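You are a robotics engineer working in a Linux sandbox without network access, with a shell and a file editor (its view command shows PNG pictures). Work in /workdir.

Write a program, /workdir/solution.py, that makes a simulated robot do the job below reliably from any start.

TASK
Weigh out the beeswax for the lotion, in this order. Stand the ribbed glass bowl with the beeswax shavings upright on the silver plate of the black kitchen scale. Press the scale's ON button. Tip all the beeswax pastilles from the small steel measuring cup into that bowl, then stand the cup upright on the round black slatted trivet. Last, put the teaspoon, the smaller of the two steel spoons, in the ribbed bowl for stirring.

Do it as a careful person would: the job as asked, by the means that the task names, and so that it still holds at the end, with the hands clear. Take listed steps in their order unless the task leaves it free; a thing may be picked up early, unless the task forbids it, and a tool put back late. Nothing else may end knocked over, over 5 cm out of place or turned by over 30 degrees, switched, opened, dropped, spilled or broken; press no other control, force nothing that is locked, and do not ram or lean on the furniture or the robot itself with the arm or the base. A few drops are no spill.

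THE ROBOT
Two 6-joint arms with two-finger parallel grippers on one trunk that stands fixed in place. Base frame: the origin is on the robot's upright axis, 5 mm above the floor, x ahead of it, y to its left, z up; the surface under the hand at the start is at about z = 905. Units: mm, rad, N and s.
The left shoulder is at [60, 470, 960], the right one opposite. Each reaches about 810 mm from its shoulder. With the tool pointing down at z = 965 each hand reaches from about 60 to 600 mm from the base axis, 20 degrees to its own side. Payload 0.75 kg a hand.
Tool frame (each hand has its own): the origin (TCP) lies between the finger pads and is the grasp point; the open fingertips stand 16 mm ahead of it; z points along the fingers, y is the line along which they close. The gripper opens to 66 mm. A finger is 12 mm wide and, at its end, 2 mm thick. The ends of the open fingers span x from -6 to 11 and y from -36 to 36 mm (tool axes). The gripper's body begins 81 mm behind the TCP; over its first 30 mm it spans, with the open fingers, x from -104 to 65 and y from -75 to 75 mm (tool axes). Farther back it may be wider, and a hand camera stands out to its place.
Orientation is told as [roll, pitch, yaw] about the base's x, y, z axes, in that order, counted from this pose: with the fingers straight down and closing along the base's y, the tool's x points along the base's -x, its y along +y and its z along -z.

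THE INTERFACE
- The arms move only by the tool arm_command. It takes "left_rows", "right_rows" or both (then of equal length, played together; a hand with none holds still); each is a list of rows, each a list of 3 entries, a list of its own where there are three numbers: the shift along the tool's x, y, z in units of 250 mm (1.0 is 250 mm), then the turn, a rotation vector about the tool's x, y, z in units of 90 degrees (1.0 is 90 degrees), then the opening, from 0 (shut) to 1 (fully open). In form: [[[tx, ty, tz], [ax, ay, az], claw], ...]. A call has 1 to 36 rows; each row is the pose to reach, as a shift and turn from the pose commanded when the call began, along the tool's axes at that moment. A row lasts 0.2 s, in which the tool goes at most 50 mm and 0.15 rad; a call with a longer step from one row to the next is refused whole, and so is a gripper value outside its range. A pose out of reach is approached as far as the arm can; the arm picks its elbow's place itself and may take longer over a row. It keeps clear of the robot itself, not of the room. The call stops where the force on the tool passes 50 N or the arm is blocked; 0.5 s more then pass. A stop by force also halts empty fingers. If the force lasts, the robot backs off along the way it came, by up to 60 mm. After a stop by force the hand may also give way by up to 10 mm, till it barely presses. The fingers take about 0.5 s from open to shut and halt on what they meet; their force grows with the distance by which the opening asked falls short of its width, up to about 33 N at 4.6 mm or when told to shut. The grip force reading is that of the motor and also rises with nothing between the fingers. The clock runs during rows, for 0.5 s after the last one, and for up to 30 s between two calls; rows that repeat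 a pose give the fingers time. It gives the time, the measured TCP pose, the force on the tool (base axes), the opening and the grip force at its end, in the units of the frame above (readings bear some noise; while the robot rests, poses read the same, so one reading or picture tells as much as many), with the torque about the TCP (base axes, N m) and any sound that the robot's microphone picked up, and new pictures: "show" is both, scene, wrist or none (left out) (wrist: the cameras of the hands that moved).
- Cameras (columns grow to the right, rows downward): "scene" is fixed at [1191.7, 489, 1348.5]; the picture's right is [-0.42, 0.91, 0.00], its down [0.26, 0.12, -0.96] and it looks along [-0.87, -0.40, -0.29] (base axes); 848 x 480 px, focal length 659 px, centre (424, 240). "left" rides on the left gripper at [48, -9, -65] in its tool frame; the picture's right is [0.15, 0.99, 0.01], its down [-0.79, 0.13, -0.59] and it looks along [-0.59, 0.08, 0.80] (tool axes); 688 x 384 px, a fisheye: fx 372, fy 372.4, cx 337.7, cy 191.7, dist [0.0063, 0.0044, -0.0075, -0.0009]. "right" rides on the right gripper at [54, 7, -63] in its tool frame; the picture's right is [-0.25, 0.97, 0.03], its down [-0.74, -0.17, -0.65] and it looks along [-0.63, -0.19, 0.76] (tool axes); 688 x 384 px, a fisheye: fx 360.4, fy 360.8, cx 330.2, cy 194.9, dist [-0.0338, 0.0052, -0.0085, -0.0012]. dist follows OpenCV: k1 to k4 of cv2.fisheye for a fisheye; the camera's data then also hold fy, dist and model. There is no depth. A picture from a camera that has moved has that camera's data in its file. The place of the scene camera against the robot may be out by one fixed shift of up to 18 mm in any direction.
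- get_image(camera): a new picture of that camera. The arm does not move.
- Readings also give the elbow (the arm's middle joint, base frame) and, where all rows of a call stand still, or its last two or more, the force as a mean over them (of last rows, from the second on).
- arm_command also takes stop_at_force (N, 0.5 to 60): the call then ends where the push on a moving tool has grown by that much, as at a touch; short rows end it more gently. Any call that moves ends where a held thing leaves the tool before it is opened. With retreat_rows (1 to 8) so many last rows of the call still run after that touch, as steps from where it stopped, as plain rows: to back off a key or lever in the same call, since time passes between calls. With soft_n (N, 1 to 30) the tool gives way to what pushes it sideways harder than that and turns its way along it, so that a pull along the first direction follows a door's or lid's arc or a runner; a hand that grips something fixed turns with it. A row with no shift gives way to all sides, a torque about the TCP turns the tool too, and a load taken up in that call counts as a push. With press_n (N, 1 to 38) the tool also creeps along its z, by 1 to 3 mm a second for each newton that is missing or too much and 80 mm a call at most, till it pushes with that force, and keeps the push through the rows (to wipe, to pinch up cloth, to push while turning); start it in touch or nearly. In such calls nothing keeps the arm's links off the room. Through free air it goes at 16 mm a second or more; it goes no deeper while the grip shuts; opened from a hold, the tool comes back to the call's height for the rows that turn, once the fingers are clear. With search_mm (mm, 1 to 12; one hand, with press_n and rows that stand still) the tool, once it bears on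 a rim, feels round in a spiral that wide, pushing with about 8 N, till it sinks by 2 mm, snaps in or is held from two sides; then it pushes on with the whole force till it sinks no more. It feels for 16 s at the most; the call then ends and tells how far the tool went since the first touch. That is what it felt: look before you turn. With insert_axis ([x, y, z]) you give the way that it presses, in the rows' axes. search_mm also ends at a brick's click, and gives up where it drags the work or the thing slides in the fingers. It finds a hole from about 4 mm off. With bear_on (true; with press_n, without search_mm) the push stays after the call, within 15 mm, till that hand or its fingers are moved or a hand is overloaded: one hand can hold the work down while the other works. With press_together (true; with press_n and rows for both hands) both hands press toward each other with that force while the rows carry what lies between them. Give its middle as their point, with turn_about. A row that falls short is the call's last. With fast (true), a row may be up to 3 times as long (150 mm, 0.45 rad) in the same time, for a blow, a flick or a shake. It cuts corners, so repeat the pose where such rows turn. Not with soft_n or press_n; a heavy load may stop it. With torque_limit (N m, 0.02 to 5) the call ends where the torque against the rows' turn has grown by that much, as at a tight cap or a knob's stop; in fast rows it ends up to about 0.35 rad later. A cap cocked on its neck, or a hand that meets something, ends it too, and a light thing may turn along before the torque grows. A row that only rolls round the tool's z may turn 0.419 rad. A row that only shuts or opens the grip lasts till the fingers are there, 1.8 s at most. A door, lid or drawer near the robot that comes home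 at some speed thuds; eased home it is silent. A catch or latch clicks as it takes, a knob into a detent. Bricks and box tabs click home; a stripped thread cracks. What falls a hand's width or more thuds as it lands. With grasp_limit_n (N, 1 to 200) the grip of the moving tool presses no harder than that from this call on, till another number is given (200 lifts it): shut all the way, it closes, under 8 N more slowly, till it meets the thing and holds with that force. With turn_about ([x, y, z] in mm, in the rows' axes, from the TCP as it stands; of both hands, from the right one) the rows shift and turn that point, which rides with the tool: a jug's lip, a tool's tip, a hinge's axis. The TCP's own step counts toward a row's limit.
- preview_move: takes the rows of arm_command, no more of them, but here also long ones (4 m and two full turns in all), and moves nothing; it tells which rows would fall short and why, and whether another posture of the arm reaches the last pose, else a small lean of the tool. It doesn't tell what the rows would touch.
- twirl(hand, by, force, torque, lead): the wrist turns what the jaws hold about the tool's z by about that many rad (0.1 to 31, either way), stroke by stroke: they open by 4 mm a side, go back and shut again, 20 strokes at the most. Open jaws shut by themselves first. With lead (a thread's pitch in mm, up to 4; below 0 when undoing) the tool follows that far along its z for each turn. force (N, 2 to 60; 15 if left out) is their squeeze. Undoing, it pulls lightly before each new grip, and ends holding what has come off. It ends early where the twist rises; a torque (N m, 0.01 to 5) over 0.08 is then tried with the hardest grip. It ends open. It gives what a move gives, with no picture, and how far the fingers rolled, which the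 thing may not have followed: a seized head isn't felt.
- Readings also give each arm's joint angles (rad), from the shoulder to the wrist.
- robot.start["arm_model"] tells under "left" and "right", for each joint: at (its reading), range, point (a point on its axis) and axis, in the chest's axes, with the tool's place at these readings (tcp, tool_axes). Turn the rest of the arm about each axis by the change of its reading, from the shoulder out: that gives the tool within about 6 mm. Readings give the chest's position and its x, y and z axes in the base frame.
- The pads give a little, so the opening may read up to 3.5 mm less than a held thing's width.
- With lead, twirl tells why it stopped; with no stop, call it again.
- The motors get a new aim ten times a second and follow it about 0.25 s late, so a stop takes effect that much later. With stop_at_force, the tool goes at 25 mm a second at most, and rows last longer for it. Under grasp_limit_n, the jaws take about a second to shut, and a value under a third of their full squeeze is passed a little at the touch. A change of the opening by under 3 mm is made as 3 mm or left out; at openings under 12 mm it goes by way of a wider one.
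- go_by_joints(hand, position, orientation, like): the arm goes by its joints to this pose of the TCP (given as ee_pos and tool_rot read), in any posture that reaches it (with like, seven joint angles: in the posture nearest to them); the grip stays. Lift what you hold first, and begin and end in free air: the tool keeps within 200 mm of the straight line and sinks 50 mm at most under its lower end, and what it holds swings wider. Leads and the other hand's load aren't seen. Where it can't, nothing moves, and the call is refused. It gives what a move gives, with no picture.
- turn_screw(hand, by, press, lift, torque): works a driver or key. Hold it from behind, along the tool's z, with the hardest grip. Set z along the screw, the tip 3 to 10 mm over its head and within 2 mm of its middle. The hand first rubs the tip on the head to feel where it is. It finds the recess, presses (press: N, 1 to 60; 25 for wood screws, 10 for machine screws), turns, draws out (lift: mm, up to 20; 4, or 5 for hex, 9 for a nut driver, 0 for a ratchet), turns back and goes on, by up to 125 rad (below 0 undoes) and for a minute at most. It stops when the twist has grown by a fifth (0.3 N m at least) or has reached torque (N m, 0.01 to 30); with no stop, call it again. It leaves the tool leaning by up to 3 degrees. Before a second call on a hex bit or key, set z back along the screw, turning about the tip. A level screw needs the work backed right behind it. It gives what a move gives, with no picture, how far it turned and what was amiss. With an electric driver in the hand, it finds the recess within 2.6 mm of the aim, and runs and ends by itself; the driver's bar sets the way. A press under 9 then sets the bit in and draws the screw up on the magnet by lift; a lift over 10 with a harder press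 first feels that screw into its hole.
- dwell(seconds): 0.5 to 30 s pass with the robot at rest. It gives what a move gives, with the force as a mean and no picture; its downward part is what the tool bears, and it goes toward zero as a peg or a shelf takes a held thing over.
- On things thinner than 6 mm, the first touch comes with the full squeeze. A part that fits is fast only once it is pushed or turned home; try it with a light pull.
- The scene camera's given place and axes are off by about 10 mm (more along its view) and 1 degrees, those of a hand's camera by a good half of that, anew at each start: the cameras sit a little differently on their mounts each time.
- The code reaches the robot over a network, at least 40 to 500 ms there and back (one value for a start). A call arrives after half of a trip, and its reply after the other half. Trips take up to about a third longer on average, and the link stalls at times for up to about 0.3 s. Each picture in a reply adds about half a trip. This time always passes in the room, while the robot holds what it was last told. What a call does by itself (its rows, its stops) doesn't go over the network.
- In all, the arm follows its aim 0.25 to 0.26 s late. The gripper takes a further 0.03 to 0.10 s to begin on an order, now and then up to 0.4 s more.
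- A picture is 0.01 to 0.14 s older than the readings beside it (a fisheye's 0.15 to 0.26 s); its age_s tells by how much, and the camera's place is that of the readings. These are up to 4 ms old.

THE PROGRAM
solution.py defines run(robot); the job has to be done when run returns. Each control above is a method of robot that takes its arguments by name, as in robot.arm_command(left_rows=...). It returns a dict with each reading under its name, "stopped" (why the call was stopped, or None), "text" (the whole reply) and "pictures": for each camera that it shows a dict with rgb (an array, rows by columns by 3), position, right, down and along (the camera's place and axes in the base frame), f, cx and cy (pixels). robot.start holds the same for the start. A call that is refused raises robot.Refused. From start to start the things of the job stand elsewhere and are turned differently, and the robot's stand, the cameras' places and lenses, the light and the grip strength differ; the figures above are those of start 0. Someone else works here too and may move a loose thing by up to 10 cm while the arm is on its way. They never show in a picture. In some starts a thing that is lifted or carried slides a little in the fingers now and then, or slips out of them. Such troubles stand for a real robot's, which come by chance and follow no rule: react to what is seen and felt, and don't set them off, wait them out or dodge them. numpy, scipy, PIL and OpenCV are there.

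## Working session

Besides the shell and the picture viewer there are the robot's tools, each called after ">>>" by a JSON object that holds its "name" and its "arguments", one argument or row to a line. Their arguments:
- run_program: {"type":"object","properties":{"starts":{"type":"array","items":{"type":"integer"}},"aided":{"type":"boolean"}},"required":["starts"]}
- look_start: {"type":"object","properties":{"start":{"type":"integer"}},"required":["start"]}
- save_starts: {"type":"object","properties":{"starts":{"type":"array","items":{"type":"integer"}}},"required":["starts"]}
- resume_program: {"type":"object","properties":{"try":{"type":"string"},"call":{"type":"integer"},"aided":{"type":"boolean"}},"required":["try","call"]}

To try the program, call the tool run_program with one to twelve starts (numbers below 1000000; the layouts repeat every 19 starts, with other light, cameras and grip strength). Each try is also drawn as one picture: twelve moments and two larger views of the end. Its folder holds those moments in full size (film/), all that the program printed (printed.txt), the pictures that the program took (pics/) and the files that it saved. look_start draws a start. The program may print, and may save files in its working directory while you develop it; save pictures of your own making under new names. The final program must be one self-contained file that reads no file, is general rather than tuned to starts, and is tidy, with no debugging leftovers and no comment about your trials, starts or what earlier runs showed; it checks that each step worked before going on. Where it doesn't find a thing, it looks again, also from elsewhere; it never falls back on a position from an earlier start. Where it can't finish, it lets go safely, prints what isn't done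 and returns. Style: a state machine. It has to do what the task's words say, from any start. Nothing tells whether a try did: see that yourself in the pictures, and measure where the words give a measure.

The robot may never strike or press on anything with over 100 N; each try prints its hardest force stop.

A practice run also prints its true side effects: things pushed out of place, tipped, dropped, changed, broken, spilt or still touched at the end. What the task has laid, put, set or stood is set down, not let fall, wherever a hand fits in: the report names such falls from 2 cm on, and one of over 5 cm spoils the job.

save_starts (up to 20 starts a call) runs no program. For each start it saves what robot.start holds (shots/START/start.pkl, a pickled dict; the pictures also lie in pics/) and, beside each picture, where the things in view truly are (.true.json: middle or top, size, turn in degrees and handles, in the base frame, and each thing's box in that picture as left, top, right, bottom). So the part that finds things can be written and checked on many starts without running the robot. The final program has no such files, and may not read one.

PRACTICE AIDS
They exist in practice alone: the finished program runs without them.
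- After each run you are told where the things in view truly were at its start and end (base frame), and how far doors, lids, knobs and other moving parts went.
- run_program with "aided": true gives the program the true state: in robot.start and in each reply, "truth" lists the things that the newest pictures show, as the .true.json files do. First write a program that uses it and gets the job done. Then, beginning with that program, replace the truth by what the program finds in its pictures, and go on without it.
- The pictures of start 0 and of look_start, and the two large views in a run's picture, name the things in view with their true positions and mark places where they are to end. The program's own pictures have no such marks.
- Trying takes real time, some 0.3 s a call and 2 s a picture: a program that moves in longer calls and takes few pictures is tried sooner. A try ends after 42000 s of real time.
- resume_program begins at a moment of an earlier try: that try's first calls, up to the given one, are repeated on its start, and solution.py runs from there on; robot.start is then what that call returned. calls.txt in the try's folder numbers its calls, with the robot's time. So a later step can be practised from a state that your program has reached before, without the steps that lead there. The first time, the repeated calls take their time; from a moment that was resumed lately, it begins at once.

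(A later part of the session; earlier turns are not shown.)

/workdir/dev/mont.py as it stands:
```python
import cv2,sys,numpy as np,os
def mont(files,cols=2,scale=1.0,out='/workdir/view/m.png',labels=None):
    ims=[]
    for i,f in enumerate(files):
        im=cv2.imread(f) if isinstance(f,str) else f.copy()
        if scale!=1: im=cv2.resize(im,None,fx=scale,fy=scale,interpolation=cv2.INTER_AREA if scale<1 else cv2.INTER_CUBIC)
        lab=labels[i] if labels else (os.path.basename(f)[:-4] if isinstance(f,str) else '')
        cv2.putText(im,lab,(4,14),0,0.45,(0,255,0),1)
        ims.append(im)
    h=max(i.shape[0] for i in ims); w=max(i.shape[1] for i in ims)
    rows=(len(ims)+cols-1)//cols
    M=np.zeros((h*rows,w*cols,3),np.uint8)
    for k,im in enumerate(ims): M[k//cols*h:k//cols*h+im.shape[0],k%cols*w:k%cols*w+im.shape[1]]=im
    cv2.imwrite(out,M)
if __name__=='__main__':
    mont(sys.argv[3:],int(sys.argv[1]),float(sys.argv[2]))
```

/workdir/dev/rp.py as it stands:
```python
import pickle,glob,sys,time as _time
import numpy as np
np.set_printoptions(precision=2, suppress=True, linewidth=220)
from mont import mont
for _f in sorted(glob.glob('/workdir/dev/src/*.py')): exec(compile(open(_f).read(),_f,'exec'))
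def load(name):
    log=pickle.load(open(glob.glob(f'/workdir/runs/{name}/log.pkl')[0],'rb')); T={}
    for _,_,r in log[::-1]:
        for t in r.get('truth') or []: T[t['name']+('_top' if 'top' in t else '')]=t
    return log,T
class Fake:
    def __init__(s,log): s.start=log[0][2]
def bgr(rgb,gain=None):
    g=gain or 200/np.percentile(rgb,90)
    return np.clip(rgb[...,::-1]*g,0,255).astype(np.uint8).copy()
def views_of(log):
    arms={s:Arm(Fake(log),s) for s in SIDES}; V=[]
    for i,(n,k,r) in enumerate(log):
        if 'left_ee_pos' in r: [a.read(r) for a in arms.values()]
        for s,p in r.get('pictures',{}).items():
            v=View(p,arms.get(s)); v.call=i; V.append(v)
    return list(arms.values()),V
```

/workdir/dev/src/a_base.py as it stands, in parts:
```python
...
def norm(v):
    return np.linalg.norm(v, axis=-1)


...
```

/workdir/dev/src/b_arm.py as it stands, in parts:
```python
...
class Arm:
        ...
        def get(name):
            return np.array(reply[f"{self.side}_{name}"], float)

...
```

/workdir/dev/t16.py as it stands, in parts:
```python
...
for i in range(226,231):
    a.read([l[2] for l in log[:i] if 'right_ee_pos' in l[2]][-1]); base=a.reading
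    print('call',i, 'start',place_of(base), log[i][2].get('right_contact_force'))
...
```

>>> {"name": "run_program", "arguments": {
  "starts": [19,21,22,23,24,25,26,28],
  "aided": true
}}

```text
start 19: the program ran to its end; ended at 371 s after 265 calls; force stops 0; side effects: none; picture: runs/015_start19/film.png
truly, at the start (base frame, mm): ribbed glass bowl middle [513.0, -118.0, 950.0], turned -86.0 degrees; scale plate top [456.0, 38.0, 924.0], turned -101.0 degrees; scale power button middle [393.0, 98.0, 924.0], slid to -0.0 (shut 0.0, open 2.0); measuring cup middle [672.0, 136.0, 931.0], turned 80.0 degrees; trivet top [379.0, 246.0, 923.0], turned 101.0 degrees; teaspoon middle [367.0, -95.0, 912.0], turned 10.0 degrees; pot holder middle [382.0, 483.0, 911.0], turned -111.0 degrees; spoon middle [423.0, -598.0, 914.0], turned 110.0 degrees; tea tree bottle cap middle [463.0, -327.0, 965.0], turned -95.0 degrees; lavender bottle cap middle [462.0, -286.0, 965.0], turned -67.0 degrees; tea tree oil bottle middle [463.0, -327.0, 936.0], turned -95.0 degrees; trivet middle [379.0, 246.0, 914.0], turned 101.0 degrees; hot plate dial middle [577.0, 376.0, 972.0], turned to 0.0 degrees (shut 0.0, open 165.0); timer dial middle [540.0, -640.0, 952.0], turned to 0.0 degrees (shut 0.0, open 355.0); coconut oil bowl middle [412.0, -209.0, 939.0], turned -86.0 degrees; coconut oil lump middle [436.0, -217.0, 917.0]
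truly, at the end (base frame, mm): ribbed glass bowl middle [457.0, 41.0, 969.0], turned -59.0 degrees; scale plate top [456.0, 38.0, 924.0], turned -101.0 degrees; scale power button middle [393.0, 98.0, 924.0], slid to -0.0 (shut 0.0, open 2.0); measuring cup middle [352.0, 287.0, 949.0], turned 115.0 degrees; trivet top [379.0, 246.0, 923.0], turned 101.0 degrees; teaspoon middle [464.0, 58.0, 977.0], turned -109.0 degrees; pot holder middle [382.0, 483.0, 911.0], turned -111.0 degrees; tea tree bottle cap middle [463.0, -327.0, 965.0], turned -95.0 degrees; spoon middle [423.0, -598.0, 914.0], turned 110.0 degrees; lavender bottle cap middle [462.0, -286.0, 965.0], turned -67.0 degrees; tea tree oil bottle middle [463.0, -327.0, 936.0], turned -95.0 degrees; lavender oil bottle middle [462.0, -286.0, 936.0], turned -67.0 degrees; trivet middle [379.0, 246.0, 914.0], turned 101.0 degrees; hot plate dial middle [577.0, 376.0, 972.0], turned to 0.0 degrees (shut 0.0, open 165.0); coconut oil bowl middle [412.0, -209.0, 939.0], turned -86.0 degrees; timer dial middle [540.0, -640.0, 952.0], turned to 0.0 degrees (shut 0.0, open 355.0)
truly, parts that move: scale power button slides from 0 (shut) to 2 (open) mm: -0 at the start, -0 to 1.5 on the way, -0 at the end; hot plate dial turns from 0 (shut) to 165 (open) degrees: 0 at the start, 0 to 0 on the way, 0 at the end; timer dial turns from 0 (shut) to 355 (open) degrees: 0 at the start, 0 to 0 on the way, 0 at the end; scale tare button slides from 0 (shut) to 2 (open) mm: -0 at the start, -0 to -0 on the way, -0 at the end; top island chest drawer slides from 0 (shut) to 475 (open) mm: 0 at the start, 0 to 0 on the way, 0 at the end
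The job is done.
cpu 24

start 21: the program ran to its end; ended at 388 s after 288 calls; force stops 2, the hardest at 50 N; side effects: none; picture: runs/015_start21/film.png
truly, at the start (base frame, mm): ribbed glass bowl middle [491.0, -103.0, 965.0], turned -92.0 degrees; scale plate top [432.0, 312.0, 940.0], turned -104.0 degrees; scale power button middle [372.0, 376.0, 939.0], slid to -0.0 (shut 0.0, open 2.0); measuring cup middle [687.0, 162.0, 946.0], turned 86.0 degrees; trivet top [422.0, 71.0, 938.0], turned -178.0 degrees; teaspoon middle [352.0, -67.0, 927.0], turned 10.0 degrees; spoon middle [353.0, -577.0, 929.0], turned 61.0 degrees; tea tree bottle cap middle [417.0, -321.0, 981.0], turned -104.0 degrees; pot holder middle [434.0, 552.0, 926.0], turned -97.0 degrees; tea tree oil bottle middle [417.0, -321.0, 952.0], turned -104.0 degrees; scale tare button middle [349.0, 285.0, 939.0], slid to -0.0 (shut 0.0, open 2.0); timer dial middle [463.0, -624.0, 968.0], turned to 0.0 degrees (shut 0.0, open 355.0); kitchen scale middle [411.0, 317.0, 930.0], turned -104.0 degrees; lavender bottle cap middle [423.0, -264.0, 981.0], turned -73.0 degrees; kitchen timer middle [463.0, -624.0, 937.0], turned -107.0 degrees; lavender oil bottle middle [423.0, -264.0, 952.0], turned -73.0 degrees
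truly, at the end (base frame, mm): ribbed glass bowl middle [434.0, 304.0, 984.0], turned -89.0 degrees; scale power button middle [372.0, 376.0, 939.0], slid to -0.0 (shut 0.0, open 2.0); measuring cup middle [404.0, 110.0, 964.0], turned 115.0 degrees; trivet top [422.0, 71.0, 938.0], turned -178.0 degrees; teaspoon middle [415.0, 307.0, 993.0], turned -23.0 degrees; tea tree bottle cap middle [417.0, -321.0, 981.0], turned -104.0 degrees; spoon middle [353.0, -577.0, 929.0], turned 61.0 degrees; pot holder middle [434.0, 552.0, 926.0], turned -97.0 degrees; tea tree oil bottle middle [417.0, -321.0, 952.0], turned -104.0 degrees; scale tare button middle [349.0, 285.0, 939.0], slid to -0.0 (shut 0.0, open 2.0); lavender bottle cap middle [423.0, -264.0, 981.0], turned -73.0 degrees; timer dial middle [463.0, -624.0, 968.0], turned to 0.0 degrees (shut 0.0, open 355.0); kitchen scale middle [411.0, 317.0, 930.0], turned -104.0 degrees; kitchen timer middle [463.0, -624.0, 937.0], turned -107.0 degrees; lavender oil bottle middle [423.0, -264.0, 952.0], turned -73.0 degrees; lotion jar lid middle [569.0, -528.0, 967.0], turned -86.0 degrees
truly, parts that move: scale power button slides from 0 (shut) to 2 (open) mm: -0 at the start, -0 to 1.5 on the way, -0 at the end; scale tare button slides from 0 (shut) to 2 (open) mm: -0 at the start, -0 to -0 on the way, -0 at the end; timer dial turns from 0 (shut) to 355 (open) degrees: 0 at the start, 0 to 0 on the way, 0 at the end; hot plate dial turns from 0 (shut) to 165 (open) degrees: 0 at the start, 0 to 0 on the way, 0 at the end; top island chest drawer slides from 0 (shut) to 475 (open) mm: 0 at the start, 0 to 0 on the way, 0 at the end
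The job is done.
cpu 26

start 22: the program ran to its end; ended at 418 s after 263 calls; force stops 0; side effects: none; picture: runs/015_start22/film.png
truly, at the start (base frame, mm): ribbed glass bowl middle [456.0, -53.0, 947.0], turned -89.0 degrees; scale plate top [366.0, 319.0, 921.0], turned -103.0 degrees; scale power button middle [304.0, 381.0, 921.0], slid to -0.0 (shut 0.0, open 2.0); measuring cup middle [630.0, 30.0, 928.0], turned -103.0 degrees; trivet top [369.0, 106.0, 920.0], turned 8.0 degrees; teaspoon middle [308.0, -29.0, 909.0], turned 16.0 degrees; spoon middle [345.0, -544.0, 910.0], turned 38.0 degrees; tea tree bottle cap middle [353.0, -273.0, 962.0], turned -134.0 degrees; timer dial middle [457.0, -576.0, 949.0], turned to 0.0 degrees (shut 0.0, open 355.0); kitchen scale middle [344.0, 324.0, 911.0], turned -103.0 degrees; scale tare button middle [283.0, 290.0, 921.0], slid to -0.0 (shut 0.0, open 2.0); kitchen timer middle [457.0, -576.0, 919.0], turned -104.0 degrees; pot holder middle [347.0, 644.0, 908.0], turned -89.0 degrees; tea tree oil bottle middle [353.0, -273.0, 933.0], turned -134.0 degrees; hot plate dial middle [544.0, 437.0, 969.0], turned to 0.0 degrees (shut 0.0, open 165.0); lotion jar lid middle [551.0, -479.0, 949.0], turned -111.0 degrees
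truly, at the end (base frame, mm): ribbed glass bowl middle [366.0, 315.0, 966.0], turned -83.0 degrees; scale power button middle [305.0, 381.0, 921.0], slid to -0.0 (shut 0.0, open 2.0); measuring cup middle [337.0, 134.0, 946.0], turned 139.0 degrees; trivet top [369.0, 106.0, 920.0], turned 8.0 degrees; teaspoon middle [383.0, 309.0, 975.0], turned 148.0 degrees; spoon middle [345.0, -544.0, 910.0], turned 38.0 degrees; tea tree bottle cap middle [353.0, -273.0, 962.0], turned -134.0 degrees; timer dial middle [457.0, -576.0, 949.0], turned to 0.0 degrees (shut 0.0, open 355.0); kitchen scale middle [344.0, 324.0, 911.0], turned -103.0 degrees; scale tare button middle [283.0, 290.0, 921.0], slid to -0.0 (shut 0.0, open 2.0); hot plate dial middle [544.0, 437.0, 969.0], turned to 0.0 degrees (shut 0.0, open 165.0); kitchen timer middle [457.0, -576.0, 919.0], turned -104.0 degrees; tea tree oil bottle middle [353.0, -273.0, 933.0], turned -134.0 degrees; pot holder middle [347.0, 644.0, 908.0], turned -89.0 degrees; lotion jar lid middle [551.0, -479.0, 949.0], turned -111.0 degrees; lavender bottle cap middle [397.0, -218.0, 962.0], turned -70.0 degrees
truly, parts that move: scale power button slides from 0 (shut) to 2 (open) mm: -0 at the start, -0 to 1.4 on the way, -0 at the end; timer dial turns from 0 (shut) to 355 (open) degrees: 0 at the start, 0 to 0 on the way, 0 at the end; scale tare button slides from 0 (shut) to 2 (open) mm: -0 at the start, -0 to -0 on the way, -0 at the end; hot plate dial turns from 0 (shut) to 165 (open) degrees: 0 at the start, 0 to 0 on the way, 0 at the end; left beater turns from 0 (shut) to 360 (open) degrees: 0 at the start, 0 to 0 on the way, 0 at the end; top island chest drawer slides from 0 (shut) to 475 (open) mm: 0 at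 the start, 0 to 0 on the way, 0 at the end
The job is done.
cpu 31

start 23: the program ran to its end; ended at 482 s after 272 calls; force stops 0; side effects: none; picture: runs/015_start23/film.png
truly, at the start (base frame, mm): ribbed glass bowl middle [523.0, -1.0, 965.0], turned -86.0 degrees; scale plate top [401.0, 370.0, 939.0], turned -70.0 degrees; scale power button middle [315.0, 389.0, 939.0], slid to -0.0 (shut 0.0, open 2.0); measuring cup middle [670.0, 235.0, 946.0], turned -172.0 degrees; trivet top [433.0, 161.0, 938.0], turned 150.0 degrees; teaspoon middle [375.0, 21.0, 927.0], turned -159.0 degrees; kitchen scale middle [380.0, 363.0, 930.0], turned -70.0 degrees; spoon middle [435.0, -487.0, 929.0], turned 101.0 degrees; scale tare button middle [348.0, 301.0, 939.0], slid to -0.0 (shut 0.0, open 2.0); pot holder middle [401.0, 601.0, 926.0], turned -72.0 degrees; timer dial middle [550.0, -523.0, 968.0], turned to 0.0 degrees (shut 0.0, open 355.0); hot plate dial middle [587.0, 493.0, 987.0], turned to 0.0 degrees (shut 0.0, open 165.0); kitchen timer middle [550.0, -523.0, 937.0], turned -101.0 degrees; lavender bottle cap middle [444.0, -182.0, 981.0], turned -93.0 degrees; tea tree bottle cap middle [487.0, -203.0, 981.0], turned -83.0 degrees; lavender oil bottle middle [444.0, -182.0, 952.0], turned -93.0 degrees
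truly, at the end (base frame, mm): ribbed glass bowl middle [404.0, 367.0, 984.0], turned -73.0 degrees; scale power button middle [315.0, 389.0, 939.0], slid to -0.0 (shut 0.0, open 2.0); measuring cup middle [426.0, 203.0, 964.0], turned 97.0 degrees; trivet top [433.0, 161.0, 938.0], turned 150.0 degrees; teaspoon middle [397.0, 384.0, 993.0], turned -69.0 degrees; kitchen scale middle [380.0, 363.0, 930.0], turned -70.0 degrees; spoon middle [435.0, -487.0, 929.0], turned 101.0 degrees; scale tare button middle [348.0, 301.0, 939.0], slid to -0.0 (shut 0.0, open 2.0); pot holder middle [401.0, 601.0, 926.0], turned -72.0 degrees; timer dial middle [550.0, -523.0, 968.0], turned to 0.0 degrees (shut 0.0, open 355.0); hot plate dial middle [587.0, 493.0, 987.0], turned to 0.0 degrees (shut 0.0, open 165.0); kitchen timer middle [550.0, -523.0, 937.0], turned -101.0 degrees; lavender bottle cap middle [444.0, -182.0, 981.0], turned -93.0 degrees; tea tree bottle cap middle [487.0, -203.0, 981.0], turned -83.0 degrees; lavender oil bottle middle [444.0, -182.0, 952.0], turned -93.0 degrees; lotion jar lid middle [643.0, -418.0, 967.0], turned -125.0 degrees
truly, parts that move: scale power button slides from 0 (shut) to 2 (open) mm: -0 at the start, -0 to 1.5 on the way, -0 at the end; scale tare button slides from 0 (shut) to 2 (open) mm: -0 at the start, -0 to -0 on the way, -0 at the end; timer dial turns from 0 (shut) to 355 (open) degrees: 0 at the start, 0 to 0 on the way, 0 at the end; hot plate dial turns from 0 (shut) to 165 (open) degrees: 0 at the start, 0 to 0 on the way, 0 at the end; top island chest drawer slides from 0 (shut) to 475 (open) mm: 0 at the start, 0 to 0 on the way, 0 at the end
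The job is done.
cpu 24

start 24: the program ran to its end; ended at 372 s after 277 calls; force stops 0; side effects: none; picture: runs/015_start24/film.png
truly, at the start (base frame, mm): ribbed glass bowl middle [527.0, -332.0, 955.0], turned -89.0 degrees; scale plate top [479.0, -152.0, 930.0], turned -90.0 degrees; scale power button middle [405.0, -105.0, 930.0], slid to -0.0 (shut 0.0, open 2.0); measuring cup middle [699.0, -247.0, 936.0], turned -121.0 degrees; trivet top [411.0, 83.0, 928.0], turned 154.0 degrees; teaspoon middle [383.0, -311.0, 917.0], turned 14.0 degrees; tea tree bottle cap middle [447.0, -542.0, 971.0], turned -61.0 degrees; lavender bottle cap middle [465.0, -496.0, 971.0], turned -71.0 degrees; coconut oil bowl middle [421.0, -416.0, 945.0], turned -89.0 degrees; coconut oil lump middle [405.0, -436.0, 921.0]; coconut oil lump middle [410.0, -404.0, 923.0]; coconut oil lump middle [433.0, -442.0, 922.0]; tea tree oil bottle middle [447.0, -542.0, 942.0], turned -61.0 degrees; lavender oil bottle middle [465.0, -496.0, 942.0], turned -71.0 degrees; coconut oil lump middle [443.0, -426.0, 923.0]; pot holder middle [440.0, 366.0, 916.0], turned -87.0 degrees
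truly, at the end (base frame, mm): ribbed glass bowl middle [481.0, -154.0, 975.0], turned -81.0 degrees; scale power button middle [405.0, -105.0, 930.0], slid to -0.0 (shut 0.0, open 2.0); measuring cup middle [378.0, 50.0, 954.0], turned -141.0 degrees; trivet top [411.0, 83.0, 928.0], turned 154.0 degrees; teaspoon middle [498.0, -162.0, 983.0], turned 156.0 degrees; tea tree bottle cap middle [447.0, -542.0, 971.0], turned -61.0 degrees; lavender bottle cap middle [465.0, -496.0, 971.0], turned -71.0 degrees; coconut oil bowl middle [421.0, -416.0, 945.0], turned -89.0 degrees; coconut oil lump middle [405.0, -436.0, 921.0]; coconut oil lump middle [410.0, -404.0, 923.0]; coconut oil lump middle [433.0, -442.0, 922.0]; tea tree oil bottle middle [447.0, -542.0, 942.0], turned -61.0 degrees; lavender oil bottle middle [465.0, -496.0, 942.0], turned -71.0 degrees; coconut oil lump middle [443.0, -426.0, 923.0]; pot holder middle [440.0, 366.0, 916.0], turned -87.0 degrees; shea butter bowl middle [560.0, -480.0, 945.0], turned -79.0 degrees
truly, parts that move: scale power button slides from 0 (shut) to 2 (open) mm: -0 at the start, -0 to 0.8 on the way, -0 at the end; scale tare button slides from 0 (shut) to 2 (open) mm: -0 at the start, -0 to -0 on the way, -0 at the end; top island chest drawer slides from 0 (shut) to 475 (open) mm: 0 at the start, 0 to 0 on the way, 0 at the end; second island chest drawer slides from 0 (shut) to 475 (open) mm: 0 at the start, 0 to 0 on the way, 0 at the end; hot plate dial turns from 0 (shut) to 165 (open) degrees: 0 at the start, 0 to 0 on the way, 0 at the end
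The job is done.
cpu 22

start 25: the program ran to its end; ended at 481 s after 262 calls; force stops 0; side effects: none; picture: runs/015_start25/film.png
truly, at the start (base frame, mm): ribbed glass bowl middle [478.0, -56.0, 949.0], turned -86.0 degrees; scale plate top [392.0, 349.0, 924.0], turned -100.0 degrees; scale power button middle [328.0, 409.0, 923.0], slid to -0.0 (shut 0.0, open 2.0); measuring cup middle [641.0, 78.0, 930.0], turned 143.0 degrees; trivet top [376.0, 143.0, 922.0], turned 39.0 degrees; teaspoon middle [333.0, -32.0, 911.0], turned 9.0 degrees; spoon middle [395.0, -542.0, 913.0], turned 41.0 degrees; kitchen scale middle [370.0, 353.0, 914.0], turned -100.0 degrees; scale tare button middle [311.0, 316.0, 923.0], slid to -0.0 (shut 0.0, open 2.0); pot holder middle [350.0, 614.0, 910.0], turned -85.0 degrees; tea tree bottle cap middle [441.0, -294.0, 965.0], turned -117.0 degrees; lavender bottle cap middle [388.0, -260.0, 965.0], turned -49.0 degrees; hot plate dial middle [541.0, 438.0, 971.0], turned to 0.0 degrees (shut 0.0, open 165.0); timer dial middle [506.0, -578.0, 952.0], turned to 0.0 degrees (shut 0.0, open 355.0); lavender oil bottle middle [388.0, -260.0, 936.0], turned -49.0 degrees; kitchen timer middle [506.0, -578.0, 921.0], turned -101.0 degrees
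truly, at the end (base frame, mm): ribbed glass bowl middle [399.0, 346.0, 968.0], turned -78.0 degrees; scale power button middle [328.0, 409.0, 923.0], slid to -0.0 (shut 0.0, open 2.0); measuring cup middle [336.0, 124.0, 948.0], turned -156.0 degrees; trivet top [376.0, 143.0, 922.0], turned 39.0 degrees; teaspoon middle [413.0, 334.0, 976.0], turned 146.0 degrees; spoon middle [395.0, -542.0, 913.0], turned 41.0 degrees; kitchen scale middle [371.0, 353.0, 914.0], turned -100.0 degrees; scale tare button middle [311.0, 316.0, 923.0], slid to -0.0 (shut 0.0, open 2.0); tea tree bottle cap middle [441.0, -294.0, 965.0], turned -117.0 degrees; lavender bottle cap middle [388.0, -260.0, 965.0], turned -49.0 degrees; pot holder middle [350.0, 614.0, 910.0], turned -85.0 degrees; hot plate dial middle [541.0, 438.0, 971.0], turned to 0.0 degrees (shut 0.0, open 165.0); timer dial middle [506.0, -578.0, 952.0], turned to 0.0 degrees (shut 0.0, open 355.0); lavender oil bottle middle [388.0, -260.0, 936.0], turned -49.0 degrees; kitchen timer middle [506.0, -578.0, 921.0], turned -101.0 degrees; lotion jar lid middle [595.0, -471.0, 951.0], turned -110.0 degrees
truly, parts that move: scale power button slides from 0 (shut) to 2 (open) mm: -0 at the start, -0 to 1.5 on the way, -0 at the end; scale tare button slides from 0 (shut) to 2 (open) mm: -0 at the start, -0 to -0 on the way, -0 at the end; hot plate dial turns from 0 (shut) to 165 (open) degrees: 0 at the start, 0 to 0 on the way, 0 at the end; timer dial turns from 0 (shut) to 355 (open) degrees: 0 at the start, 0 to 0 on the way, 0 at the end; top island chest drawer slides from 0 (shut) to 475 (open) mm: 0 at the start, 0 to 0 on the way, 0 at the end
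The job is done.
cpu 29

start 26: the program ran to its end; ended at 239 s after 164 calls; force stops 0; side effects: none; picture: runs/015_start26/film.png
truly, at the start (base frame, mm): ribbed glass bowl middle [484.0, -104.0, 958.0], turned -88.0 degrees; scale plate top [418.0, 79.0, 933.0], turned -102.0 degrees; scale power button middle [356.0, 140.0, 933.0], slid to -0.0 (shut 0.0, open 2.0); measuring cup middle [661.0, 98.0, 939.0], turned -56.0 degrees; trivet top [391.0, 320.0, 931.0], turned -9.0 degrees; teaspoon middle [343.0, -65.0, 921.0], turned 12.0 degrees; tea tree bottle cap middle [398.0, -337.0, 974.0], turned -96.0 degrees; pot holder middle [378.0, 554.0, 919.0], turned -86.0 degrees; tea tree oil bottle middle [398.0, -337.0, 945.0], turned -96.0 degrees; spoon middle [384.0, -601.0, 922.0], turned 38.0 degrees; lavender bottle cap middle [423.0, -286.0, 974.0], turned -68.0 degrees; trivet middle [391.0, 320.0, 922.0], turned -9.0 degrees; lavender oil bottle middle [423.0, -286.0, 945.0], turned -68.0 degrees; timer dial middle [492.0, -627.0, 961.0], turned to 0.0 degrees (shut 0.0, open 355.0); hot plate dial middle [566.0, 387.0, 981.0], turned to 0.0 degrees (shut 0.0, open 165.0); kitchen timer middle [492.0, -627.0, 931.0], turned -103.0 degrees
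truly, at the end (base frame, mm): ribbed glass bowl middle [420.0, 83.0, 978.0], turned -17.0 degrees; scale plate top [418.0, 79.0, 933.0], turned -102.0 degrees; scale power button middle [356.0, 140.0, 933.0], slid to -0.0 (shut 0.0, open 2.0); measuring cup middle [657.0, 102.0, 939.0], turned -53.0 degrees; trivet top [391.0, 320.0, 931.0], turned -9.0 degrees; teaspoon middle [343.0, -65.0, 921.0], turned 12.0 degrees; tea tree bottle cap middle [398.0, -337.0, 974.0], turned -96.0 degrees; tea tree oil bottle middle [398.0, -337.0, 945.0], turned -96.0 degrees; lavender bottle cap middle [423.0, -286.0, 974.0], turned -68.0 degrees; spoon middle [384.0, -601.0, 922.0], turned 38.0 degrees; trivet middle [391.0, 320.0, 922.0], turned -9.0 degrees; lavender oil bottle middle [423.0, -286.0, 945.0], turned -68.0 degrees; timer dial middle [492.0, -627.0, 961.0], turned to 0.0 degrees (shut 0.0, open 355.0); kitchen timer middle [492.0, -627.0, 931.0], turned -103.0 degrees; lotion jar lid middle [577.0, -527.0, 960.0], turned -41.0 degrees; coconut oil bowl middle [380.0, -191.0, 948.0], turned -88.0 degrees
truly, parts that move: scale power button slides from 0 (shut) to 2 (open) mm: -0 at the start, -0 to 0.7 on the way, -0 at the end; timer dial turns from 0 (shut) to 355 (open) degrees: 0 at the start, 0 to 0 on the way, 0 at the end; hot plate dial turns from 0 (shut) to 165 (open) degrees: 0 at the start, 0 to 0 on the way, 0 at the end; scale tare button slides from 0 (shut) to 2 (open) mm: -0 at the start, -0 to -0 on the way, -0 at the end; top island chest drawer slides from 0 (shut) to 475 (open) mm: 0 at the start, 0 to 0 on the way, 0 at the end
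Not done: tipping the pastilles into the bowl and standing the cup on the trivet; putting the teaspoon in the bowl
cpu 16

start 28: the program ran to its end; ended at 404 s after 271 calls; force stops 0; side effects: none; picture: runs/015_start28/film.png
truly, at the start (base frame, mm): ribbed glass bowl middle [535.0, -215.0, 961.0], turned -89.0 degrees; scale plate top [468.0, -21.0, 936.0], turned -86.0 degrees; scale power button middle [391.0, 20.0, 936.0], slid to -0.0 (shut 0.0, open 2.0); measuring cup middle [651.0, 33.0, 942.0], turned -124.0 degrees; trivet top [433.0, 177.0, 934.0], turned -86.0 degrees; teaspoon middle [391.0, -189.0, 923.0], turned 15.0 degrees; lavender bottle cap middle [435.0, -396.0, 977.0], turned -82.0 degrees; tea tree bottle cap middle [494.0, -455.0, 977.0], turned -61.0 degrees; lavender oil bottle middle [435.0, -396.0, 948.0], turned -82.0 degrees; pot holder middle [423.0, 468.0, 922.0], turned -66.0 degrees; tea tree oil bottle middle [494.0, -455.0, 948.0], turned -61.0 degrees; coconut oil bowl middle [429.0, -299.0, 951.0], turned -89.0 degrees; coconut oil lump middle [418.0, -286.0, 929.0]; spoon middle [407.0, -693.0, 925.0], turned 53.0 degrees; shea butter bowl middle [568.0, -362.0, 951.0], turned -79.0 degrees; shea butter lump middle [583.0, -380.0, 928.0]
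truly, at the end (base frame, mm): ribbed glass bowl middle [470.0, -18.0, 981.0], turned -65.0 degrees; scale plate top [468.0, -21.0, 936.0], turned -86.0 degrees; scale power button middle [391.0, 20.0, 936.0], slid to -0.0 (shut 0.0, open 2.0); measuring cup middle [398.0, 191.0, 960.0], turned 162.0 degrees; trivet top [433.0, 177.0, 934.0], turned -86.0 degrees; teaspoon middle [486.0, -11.0, 989.0], turned -149.0 degrees; lavender bottle cap middle [435.0, -396.0, 977.0], turned -82.0 degrees; tea tree bottle cap middle [494.0, -455.0, 977.0], turned -61.0 degrees; lavender oil bottle middle [435.0, -396.0, 948.0], turned -82.0 degrees; pot holder middle [423.0, 468.0, 922.0], turned -66.0 degrees; tea tree oil bottle middle [494.0, -455.0, 948.0], turned -61.0 degrees; coconut oil bowl middle [429.0, -299.0, 951.0], turned -89.0 degrees; coconut oil lump middle [414.0, -318.0, 927.0]; coconut oil lump middle [441.0, -324.0, 928.0]; coconut oil lump middle [418.0, -286.0, 929.0]; coconut oil lump middle [452.0, -308.0, 929.0]
truly, parts that move: scale power button slides from 0 (shut) to 2 (open) mm: -0 at the start, -0 to 1.2 on the way, -0 at the end; hot plate dial turns from 0 (shut) to 165 (open) degrees: 0 at the start, 0 to 0 on the way, 0 at the end; scale tare button slides from 0 (shut) to 2 (open) mm: -0 at the start, -0 to -0 on the way, -0 at the end; timer dial turns from 0 (shut) to 355 (open) degrees: 0 at the start, 0 to 0 on the way, 0 at the end; top island chest drawer slides from 0 (shut) to 475 (open) mm: 0 at the start, 0 to 0 on the way, 0 at the end; second island chest drawer slides from 0 (shut) to 475 (open) mm: 0 at the start, 0 to 0 on the way, 0 at the end
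The job is done.
cpu 25
```

```bash
cd /workdir; for s in 19 21 22 23 24 25 26 28; do echo == $s; grep -E "^[A-Z_]+:|STOPPED|REFUSED|Trace|Error|^counter|heard: [^c]|stands" runs/015_start$s/log.txt | cut -c1-170; done; sed -n '/heard: click/,$p' runs/015_start26/log.txt | cut -c1-130 | head -30
```

```text
== 19
counter 907.4645353487898 [905.0, 919.0] 0.3365193689529341
== 21
counter 920.7432855202271 [920.0, 934.0] 0.30900067492797506
   STOPPED call 66 stopped in row 1 (left hand): the arm was blocked; the commanded pose is now the measured one
STAND_BOWL: the left arm was stopped: stopped in row 1 (left hand): the arm was blocked; the commanded pose is now the measured one
   STOPPED call 74 stopped in row 1 (left hand): the force on the tool passed its limit at 50 N (the readings are from after the stop); the commanded pose is now the meas
STAND_BOWL: the left arm was stopped: stopped in row 1 (left hand): the force on the tool passed its limit at 50 N (the readings are from after the stop); the commanded p
   STOPPED call 81 stopped in row 5 (left hand): the force on the tool passed its limit at 50 N (the readings are from after the stop); the commanded pose is now the meas
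STAND_BOWL: the left arm was stopped: stopped in row 5 (left hand): the force on the tool passed its limit at 50 N (the readings are from after the stop); the commanded p
== 22
counter 901.1159433319392 [902.0, 916.0] 0.21821416653714326
== 23
counter 919.0171191666882 [920.0, 934.0] 0.2676407568667962
== 24
counter 910.18878812041 [910.0, 924.0] 0.274161613662733
== 25
counter 902.2861490070261 [904.0, 918.0] 0.3033984386477927
== 26
counter 911.4584193472228 [913.0, 928.0] 0.28526792791910127
POUR: the way is out of the left arm's reach
POUR: the way is out of the left arm's reach
POUR: the way is out of the left arm's reach
POUR: the way is out of the left arm's reach
POUR: the way is out of the left arm's reach
POUR: the way is out of the left arm's reach
== 28
counter 916.1739884826043 [916.0, 930.0] 0.2933382623752646
   call 109 heard: click
   MOVED 113 coconut oil lump [403.0, -200.0, 926.0] [365.0, -211.0, 924.0]
115 left display scale gap 65.8 slant 5.0 [[418.0, 79.0, 933.0], -102.0]
119 left locate trivet gap 65.8 slant 31.0 [[391.0, 320.0, 931.0], -9.0]
123 left locate cup gap 65.8 slant 30.0 [[661.0, 98.0, 939.0], 0, -56.0]
127 left locate bowl gap 65.8 slant 10.0 [[420.0, 83.0, 978.0], 0, -17.0]
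134 left confirm cup gap 65.8 slant 35.0 [[661.0, 98.0, 939.0], 0, -56.0]
   MOVED 140 measuring cup [661.0, 99.0, 939.0] [682.0, 108.0, 945.0]
   MOVED 141 measuring cup [682.0, 108.0, 945.0] [676.0, 112.0, 955.0]
143 left held cup gap 3.8 slant 35.0 [[676.0, 112.0, 955.0], 3, -39.0]
   in hand [19.   9.9  2.4] 17.0
POUR: the way is out of the left arm's reach
POUR: the way is out of the left arm's reach
POUR: the way is out of the left arm's reach
POUR: the way is out of the left arm's reach
POUR: the way is out of the left arm's reach
POUR: the way is out of the left arm's reach
   MOVED 146 measuring cup [676.0, 112.0, 954.0] [676.0, 109.0, 963.0]
   MOVED 147 measuring cup [676.0, 109.0, 963.0] [658.0, 100.0, 957.0]
   MOVED 148 measuring cup [658.0, 100.0, 957.0] [659.0, 100.0, 947.0]
150 left held cup gap 3.8 slant 35.0 [[659.0, 100.0, 946.0], 4, -56.0]
   in hand [ 1.2  1.5 -0.9] 0.0
   MOVED 154 measuring cup [658.0, 98.0, 944.0] [660.0, 96.0, 947.0]
   MOVED 160 measuring cup [661.0, 97.0, 945.0] [657.0, 102.0, 939.0]
Not done: tipping the pastilles into the bowl and standing the cup on the trivet; putting the teaspoon in the bowl
cpu 16
```

```bash
cd /workdir/dev; cat > t19.py <<'E'
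from rp import *
for f in sorted(glob.glob(f'/workdir/runs/{sys.argv[1]}/log.pkl')):
    log=pickle.load(open(f,'rb')); T={}; name=f.split('/')[3]
    for i,(n,k,r) in enumerate(log):
        if 'left_ee_pos' in r: tcp=np.array([r['left_ee_pos'],r['right_ee_pos']])
        for t in r.get('truth') or []:
            if 'centre' not in t or any(w in t['name'] for w in('lump','pastil','shav')): continue
            o=T.get(t['name']); T[t['name']]=t
            if o and norm(np.subtract(o['centre'],t['centre']))>4 and norm(tcp-t['centre']).min()>125: print(name,i,t['name'],o['centre'],t['centre'],norm(tcp-t['centre']).min().round())
E
python t19.py '01[45]*'; cat > tc.py <<'E'
from rp import *
log,T=load(sys.argv[1]); s=sys.argv[2]
for i in range(int(sys.argv[3]),int(sys.argv[4])):
    n,k,r=log[i]
    if n=='get_image': print(i,k); continue
    if 'refused' in r: print(i,r); continue
    print(i,n[:4],len(k.get(s+'_rows',[])),r[s+'_ee_pos'],np.delete(r[s+'_joint angles'],2).round(2),r[s+'_contact_force'],r[s+'_finger_gap'],(r['stopped'] or '')[:70],r.get('heard',''))
E
python tc.py 015_start21 left 55 88
```

```text
014_start27 228 ribbed glass bowl [476.0, -93.0, 967.0] [422.0, -84.0, 967.0] 197.0
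014_start31 14 lotion jar lid [529.0, -483.0, 955.0] [553.0, -580.0, 955.0] 342.0
014_start31 15 lotion jar lid [553.0, -580.0, 955.0] [529.0, -483.0, 955.0] 306.0
014_start31 15 lotion jar lid [529.0, -483.0, 955.0] [553.0, -580.0, 955.0] 342.0
014_start31 16 lotion jar lid [553.0, -580.0, 955.0] [529.0, -483.0, 955.0] 306.0
014_start31 16 lotion jar lid [529.0, -483.0, 955.0] [553.0, -580.0, 955.0] 342.0
014_start31 17 lotion jar lid [553.0, -580.0, 955.0] [529.0, -483.0, 955.0] 306.0
014_start31 22 lotion jar lid [529.0, -483.0, 955.0] [553.0, -580.0, 955.0] 350.0
014_start31 23 lotion jar lid [553.0, -580.0, 955.0] [529.0, -483.0, 955.0] 347.0
014_start31 23 lotion jar lid [529.0, -483.0, 955.0] [553.0, -580.0, 955.0] 350.0
014_start31 24 lotion jar lid [553.0, -580.0, 955.0] [529.0, -483.0, 955.0] 347.0
014_start31 24 lotion jar lid [529.0, -483.0, 955.0] [553.0, -580.0, 955.0] 350.0
014_start31 25 lotion jar lid [553.0, -580.0, 955.0] [529.0, -483.0, 955.0] 233.0
014_start31 25 lotion jar lid [529.0, -483.0, 955.0] [553.0, -580.0, 955.0] 252.0
014_start31 25 lotion jar lid [553.0, -580.0, 955.0] [615.0, -511.0, 955.0] 274.0
014_start31 25 lotion jar [529.0, -483.0, 933.0] [553.0, -580.0, 933.0] 272.0
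014_start31 26 lotion jar lid [615.0, -511.0, 955.0] [529.0, -483.0, 955.0] 233.0
014_start31 26 lotion jar lid [529.0, -483.0, 955.0] [553.0, -580.0, 955.0] 252.0
014_start31 26 lotion jar [553.0, -580.0, 933.0] [529.0, -483.0, 933.0] 254.0
014_start31 26 lotion jar lid [553.0, -580.0, 955.0] [615.0, -511.0, 955.0] 274.0
014_start31 26 lotion jar [529.0, -483.0, 933.0] [553.0, -580.0, 933.0] 272.0
014_start31 27 lotion jar lid [615.0, -511.0, 955.0] [529.0, -483.0, 955.0] 233.0
014_start31 27 lotion jar lid [529.0, -483.0, 955.0] [553.0, -580.0, 955.0] 252.0
014_start31 27 lotion jar [553.0, -580.0, 933.0] [529.0, -483.0, 933.0] 254.0
014_start31 27 lotion jar lid [553.0, -580.0, 955.0] [615.0, -511.0, 955.0] 274.0
014_start31 27 lotion jar [529.0, -483.0, 933.0] [553.0, -580.0, 933.0] 272.0
014_start31 40 lotion jar lid [615.0, -511.0, 955.0] [529.0, -483.0, 955.0] 325.0
014_start31 116 lotion jar [553.0, -580.0, 933.0] [529.0, -483.0, 933.0] 342.0
015_start21 22 lotion jar lid [569.0, -528.0, 967.0] [598.0, -624.0, 967.0] 376.0
015_start21 23 lotion jar lid [598.0, -624.0, 967.0] [569.0, -528.0, 967.0] 355.0
015_start21 23 lotion jar lid [569.0, -528.0, 967.0] [598.0, -624.0, 967.0] 377.0
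015_start21 24 lotion jar lid [598.0, -624.0, 967.0] [569.0, -528.0, 967.0] 355.0
015_start21 24 lotion jar lid [569.0, -528.0, 967.0] [598.0, -624.0, 967.0] 377.0
015_start21 25 lotion jar lid [598.0, -624.0, 967.0] [569.0, -528.0, 967.0] 241.0
015_start21 25 lotion jar lid [569.0, -528.0, 967.0] [598.0, -624.0, 967.0] 281.0
015_start21 25 lotion jar lid [598.0, -624.0, 967.0] [660.0, -555.0, 967.0] 300.0
015_start21 26 lotion jar lid [660.0, -555.0, 967.0] [569.0, -528.0, 967.0] 240.0
015_start21 26 lotion jar lid [569.0, -528.0, 967.0] [598.0, -624.0, 967.0] 281.0
015_start21 26 lotion jar lid [598.0, -624.0, 967.0] [660.0, -555.0, 967.0] 300.0
015_start21 27 lotion jar lid [660.0, -555.0, 967.0] [569.0, -528.0, 967.0] 240.0
015_start21 27 lotion jar lid [569.0, -528.0, 967.0] [598.0, -624.0, 967.0] 281.0
015_start21 27 lotion jar lid [598.0, -624.0, 967.0] [660.0, -555.0, 967.0] 300.0
015_start21 179 lotion jar lid [660.0, -555.0, 967.0] [569.0, -528.0, 967.0] 358.0
015_start22 22 lotion jar lid [551.0, -479.0, 949.0] [592.0, -567.0, 949.0] 381.0
015_start22 23 lotion jar lid [592.0, -567.0, 949.0] [551.0, -479.0, 949.0] 366.0
015_start22 23 lotion jar lid [551.0, -479.0, 949.0] [592.0, -567.0, 949.0] 381.0
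015_start22 24 lotion jar lid [592.0, -567.0, 949.0] [551.0, -479.0, 949.0] 366.0
015_start22 24 lotion jar lid [551.0, -479.0, 949.0] [592.0, -567.0, 949.0] 381.0
015_start22 25 lotion jar lid [592.0, -567.0, 949.0] [551.0, -479.0, 949.0] 250.0
015_start22 25 lotion jar lid [551.0, -479.0, 949.0] [592.0, -567.0, 949.0] 275.0
015_start22 25 lotion jar [551.0, -479.0, 927.0] [592.0, -567.0, 927.0] 293.0
015_start22 25 lotion jar lid [592.0, -567.0, 949.0] [650.0, -496.0, 949.0] 303.0
015_start22 26 lotion jar lid [650.0, -496.0, 949.0] [551.0, -479.0, 949.0] 250.0
015_start22 26 lotion jar lid [551.0, -479.0, 949.0] [592.0, -567.0, 949.0] 275.0
015_start22 26 lotion jar [592.0, -567.0, 927.0] [551.0, -479.0, 927.0] 270.0
015_start22 26 lotion jar [551.0, -479.0, 927.0] [592.0, -567.0, 927.0] 293.0
015_start22 26 lotion jar lid [592.0, -567.0, 949.0] [650.0, -496.0, 949.0] 303.0
015_start22 27 lotion jar lid [650.0, -496.0, 949.0] [551.0, -479.0, 949.0] 250.0
015_start22 27 lotion jar lid [551.0, -479.0, 949.0] [592.0, -567.0, 949.0] 275.0
015_start22 27 lotion jar [592.0, -567.0, 927.0] [551.0, -479.0, 927.0] 270.0
015_start22 27 lotion jar [551.0, -479.0, 927.0] [592.0, -567.0, 927.0] 293.0
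015_start22 27 lotion jar lid [592.0, -567.0, 949.0] [650.0, -496.0, 949.0] 303.0
015_start22 40 lotion jar lid [650.0, -496.0, 949.0] [551.0, -479.0, 949.0] 346.0
015_start22 85 lotion jar [592.0, -567.0, 927.0] [551.0, -479.0, 927.0] 362.0
015_start23 25 lotion jar lid [643.0, -418.0, 967.0] [685.0, -508.0, 967.0] 315.0
015_start23 25 lotion jar [643.0, -418.0, 945.0] [685.0, -508.0, 945.0] 329.0
015_start23 26 lotion jar lid [685.0, -508.0, 967.0] [643.0, -418.0, 967.0] 297.0
015_start23 26 lotion jar lid [643.0, -418.0, 967.0] [685.0, -508.0, 967.0] 314.0
015_start23 26 lotion jar [685.0, -508.0, 945.0] [643.0, -418.0, 945.0] 312.0
015_start23 26 lotion jar [643.0, -418.0, 945.0] [685.0, -508.0, 945.0] 329.0
015_start23 27 lotion jar lid [685.0, -508.0, 967.0] [643.0, -418.0, 967.0] 297.0
015_start23 27 lotion jar lid [643.0, -418.0, 967.0] [685.0, -508.0, 967.0] 314.0
015_start23 27 lotion jar [685.0, -508.0, 945.0] [643.0, -418.0, 945.0] 312.0
015_start23 27 lotion jar [643.0, -418.0, 945.0] [685.0, -508.0, 945.0] 329.0
015_start25 25 lotion jar lid [595.0, -471.0, 951.0] [641.0, -562.0, 951.0] 300.0
015_start25 26 lotion jar lid [641.0, -562.0, 951.0] [595.0, -471.0, 951.0] 269.0
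015_start25 26 lotion jar lid [595.0, -471.0, 951.0] [641.0, -562.0, 951.0] 300.0
015_start25 27 lotion jar lid [641.0, -562.0, 951.0] [595.0, -471.0, 951.0] 269.0
015_start25 27 lotion jar lid [595.0, -471.0, 951.0] [641.0, -562.0, 951.0] 300.0
015_start26 25 lotion jar lid [577.0, -527.0, 960.0] [626.0, -617.0, 960.0] 300.0
015_start26 26 lotion jar lid [626.0, -617.0, 960.0] [577.0, -527.0, 960.0] 249.0
015_start26 26 lotion jar lid [577.0, -527.0, 960.0] [626.0, -617.0, 960.0] 299.0
015_start26 27 lotion jar lid [626.0, -617.0, 960.0] [577.0, -527.0, 960.0] 249.0
015_start26 27 lotion jar lid [577.0, -527.0, 960.0] [626.0, -617.0, 960.0] 299.0
015_start26 89 lotion jar lid [626.0, -617.0, 960.0] [577.0, -527.0, 960.0] 365.0
015_start28 143 electric hot plate [724.0, 325.0, 952.0] [747.0, 362.0, 952.0] 200.0
015_start28 143 shallow saucepan [717.0, 383.0, 1033.0] [753.0, 420.0, 1033.0] 252.0
015_start28 147 hot plate dial [630.0, 274.0, 984.0] [645.0, 336.0, 984.0] 147.0
55 arm_ 3 [528.0, -35.6, 994.4] [ 0.91  0.7   0.99 -0.54  0.62  1.02] [-6.1, 8.1, 3.8] 12.2  
56 arm_ 3 [528.5, -36.0, 995.2] [ 0.91  0.7   0.99 -0.55  0.62  1.03] [-1.2, 1.4, 7.4] 6.5  
57 arm_ 6 [525.9, -32.8, 1001.1] [ 0.91  0.7   0.97 -0.51  0.66  0.96] [-0.1, 1.0, -14.3] 5.6  
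58 arm_ 1 [525.9, -32.8, 1001.1] [ 0.91  0.7   0.97 -0.51  0.66  0.96] [0.2, 1.6, -12.9] 5.6  
59 {'camera': 'left', 'tag': ('held', 'bowl'), 'grip': array([[ -0.01,  -0.91,   0.41, -56.62],
       [ -0.61,   0.33,   0.72,  31.02],
       [ -0.79,  -0.24,  -0.56,  82.81],
       [  0.  ,   0.  ,   0.  ,   1.  ]])}
60 {'camera': 'scene'}
61 arm_ 1 [525.9, -32.8, 1001.1] [ 0.91  0.7   0.97 -0.51  0.66  0.96] [0.2, 1.3, -13.0] 5.6  
62 {'camera': 'left', 'tag': ('held', 'bowl'), 'grip': array([[  0.02,  -0.93,   0.38, -61.31],
       [ -0.61,   0.29,   0.74,  28.42],
       [ -0.79,  -0.24,  -0.56,  83.3 ],
       [  0.  ,   0.  ,   0.  ,   1.  ]])}
63 {'camera': 'scene'}
64 arm_ 5 [522.6, -31.9, 1013.1] [ 0.92  0.69  0.92 -0.47  0.74  0.91] [9.3, -12.2, -16.7] 5.6  
65 arm_ 1 [520.9, -34.3, 1015.2] [ 0.92  0.69  0.92 -0.45  0.74  0.9 ] [22.7, -31.4, -18.3] 5.6  
66 arm_ 1 [520.2, -33.5, 1015.2] [ 0.92  0.69  0.91 -0.45  0.75  0.89] [-5.6, 7.1, -4.4] 5.6 stopped in row 1 (left hand): the arm was blocked; the commanded pose  
67 arm_ 1 [520.2, -33.5, 1015.1] [ 0.92  0.69  0.91 -0.45  0.75  0.89] [-5.8, 7.9, -3.0] 5.6  
68 {'camera': 'left', 'tag': ('held', 'bowl'), 'grip': array([[  0.02,  -0.93,   0.38, -61.31],
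       [ -0.61,   0.29,   0.74,  28.42],
       [ -0.79,  -0.24,  -0.56,  83.3 ],
       [  0.  ,   0.  ,   0.  ,   1.  ]])}
69 {'camera': 'scene'}
70 arm_ 4 [519.1, -30.6, 1017.4] [ 0.92  0.69  0.89 -0.42  0.79  0.84] [13.9, -18.9, -16.6] 5.6  
71 go_b 0 [518.7, -29.4, 1023.7] [ 0.92  0.7   0.87 -0.41  0.82  0.82] [8.8, -9.9, -12.3] 5.6  
72 arm_ 1 [516.6, -30.4, 1024.2] [ 0.92  0.7   0.86 -0.42  0.83  0.82] [17.2, -21.1, -17.2] 5.6  
73 arm_ 1 [517.2, -32.4, 1029.9] [ 0.92  0.7   0.85 -0.41  0.83  0.83] [24.2, -35.1, -12.5] 5.6  
74 arm_ 1 [517.7, -30.2, 1024.5] [ 0.92  0.7   0.86 -0.4   0.82  0.82] [-11.7, 15.4, -8.2] 5.6 stopped in row 1 (left hand): the force on the tool passed its limit a 
75 arm_ 1 [517.7, -30.1, 1024.4] [ 0.92  0.7   0.86 -0.4   0.82  0.82] [-16.5, 22.4, -10.7] 5.6  
76 {'camera': 'left', 'tag': ('held', 'bowl'), 'grip': array([[  0.02,  -0.93,   0.38, -61.65],
       [ -0.61,   0.29,   0.74,  28.77],
       [ -0.79,  -0.24,  -0.56,  84.01],
       [  0.  ,   0.  ,   0.  ,   1.  ]])}
77 {'camera': 'scene'}
78 arm_ 4 [517.1, -28.8, 1029.1] [ 0.92  0.7   0.84 -0.4   0.85  0.79] [11.1, -12.9, -16.1] 5.6  
79 go_b 0 [515.9, -28.0, 1032.3] [ 0.92  0.7   0.83 -0.39  0.87  0.77] [1.4, -4.4, -12.3] 5.6  
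80 arm_ 1 [515.4, -29.5, 1045.2] [ 0.92  0.69  0.79 -0.37  0.89  0.77] [0.3, -1.4, -14.3] 5.6  
81 arm_ 26 [514.1, -15.0, 1012.7] [ 0.9   0.66  0.95 -0.4   0.82  0.79] [-17.8, 23.7, -9.9] 5.5 stopped in row 5 (left hand): the force on the tool passed its limit a 
82 arm_ 1 [514.3, -15.9, 1011.6] [ 0.91  0.66  0.94 -0.4   0.82  0.79] [-19.1, 26.1, -11.5] 5.5  
83 {'camera': 'left', 'tag': ('held', 'bowl'), 'grip': array([[  0.02,  -0.93,   0.37, -61.97],
       [ -0.61,   0.28,   0.74,  28.17],
       [ -0.79,  -0.24,  -0.56,  83.12],
       [  0.  ,   0.  ,   0.  ,   1.  ]])}
84 {'camera': 'scene'}
85 arm_ 6 [511.6, -11.4, 1055.2] [ 0.91  0.63  0.85 -0.37  0.92  0.72] [0.9, -0.1, -14.8] 5.5  
86 go_b 0 [509.7, -9.0, 1050.2] [ 0.91  0.63  0.86 -0.37  0.94  0.71] [20.2, -26.9, 3.6] 5.5  
87 arm_ 1 [508.7, -8.5, 1051.8] [ 0.9   0.63  0.86 -0.36  0.94  0.71] [0.2, -2.2, -14.7] 5.5  
```

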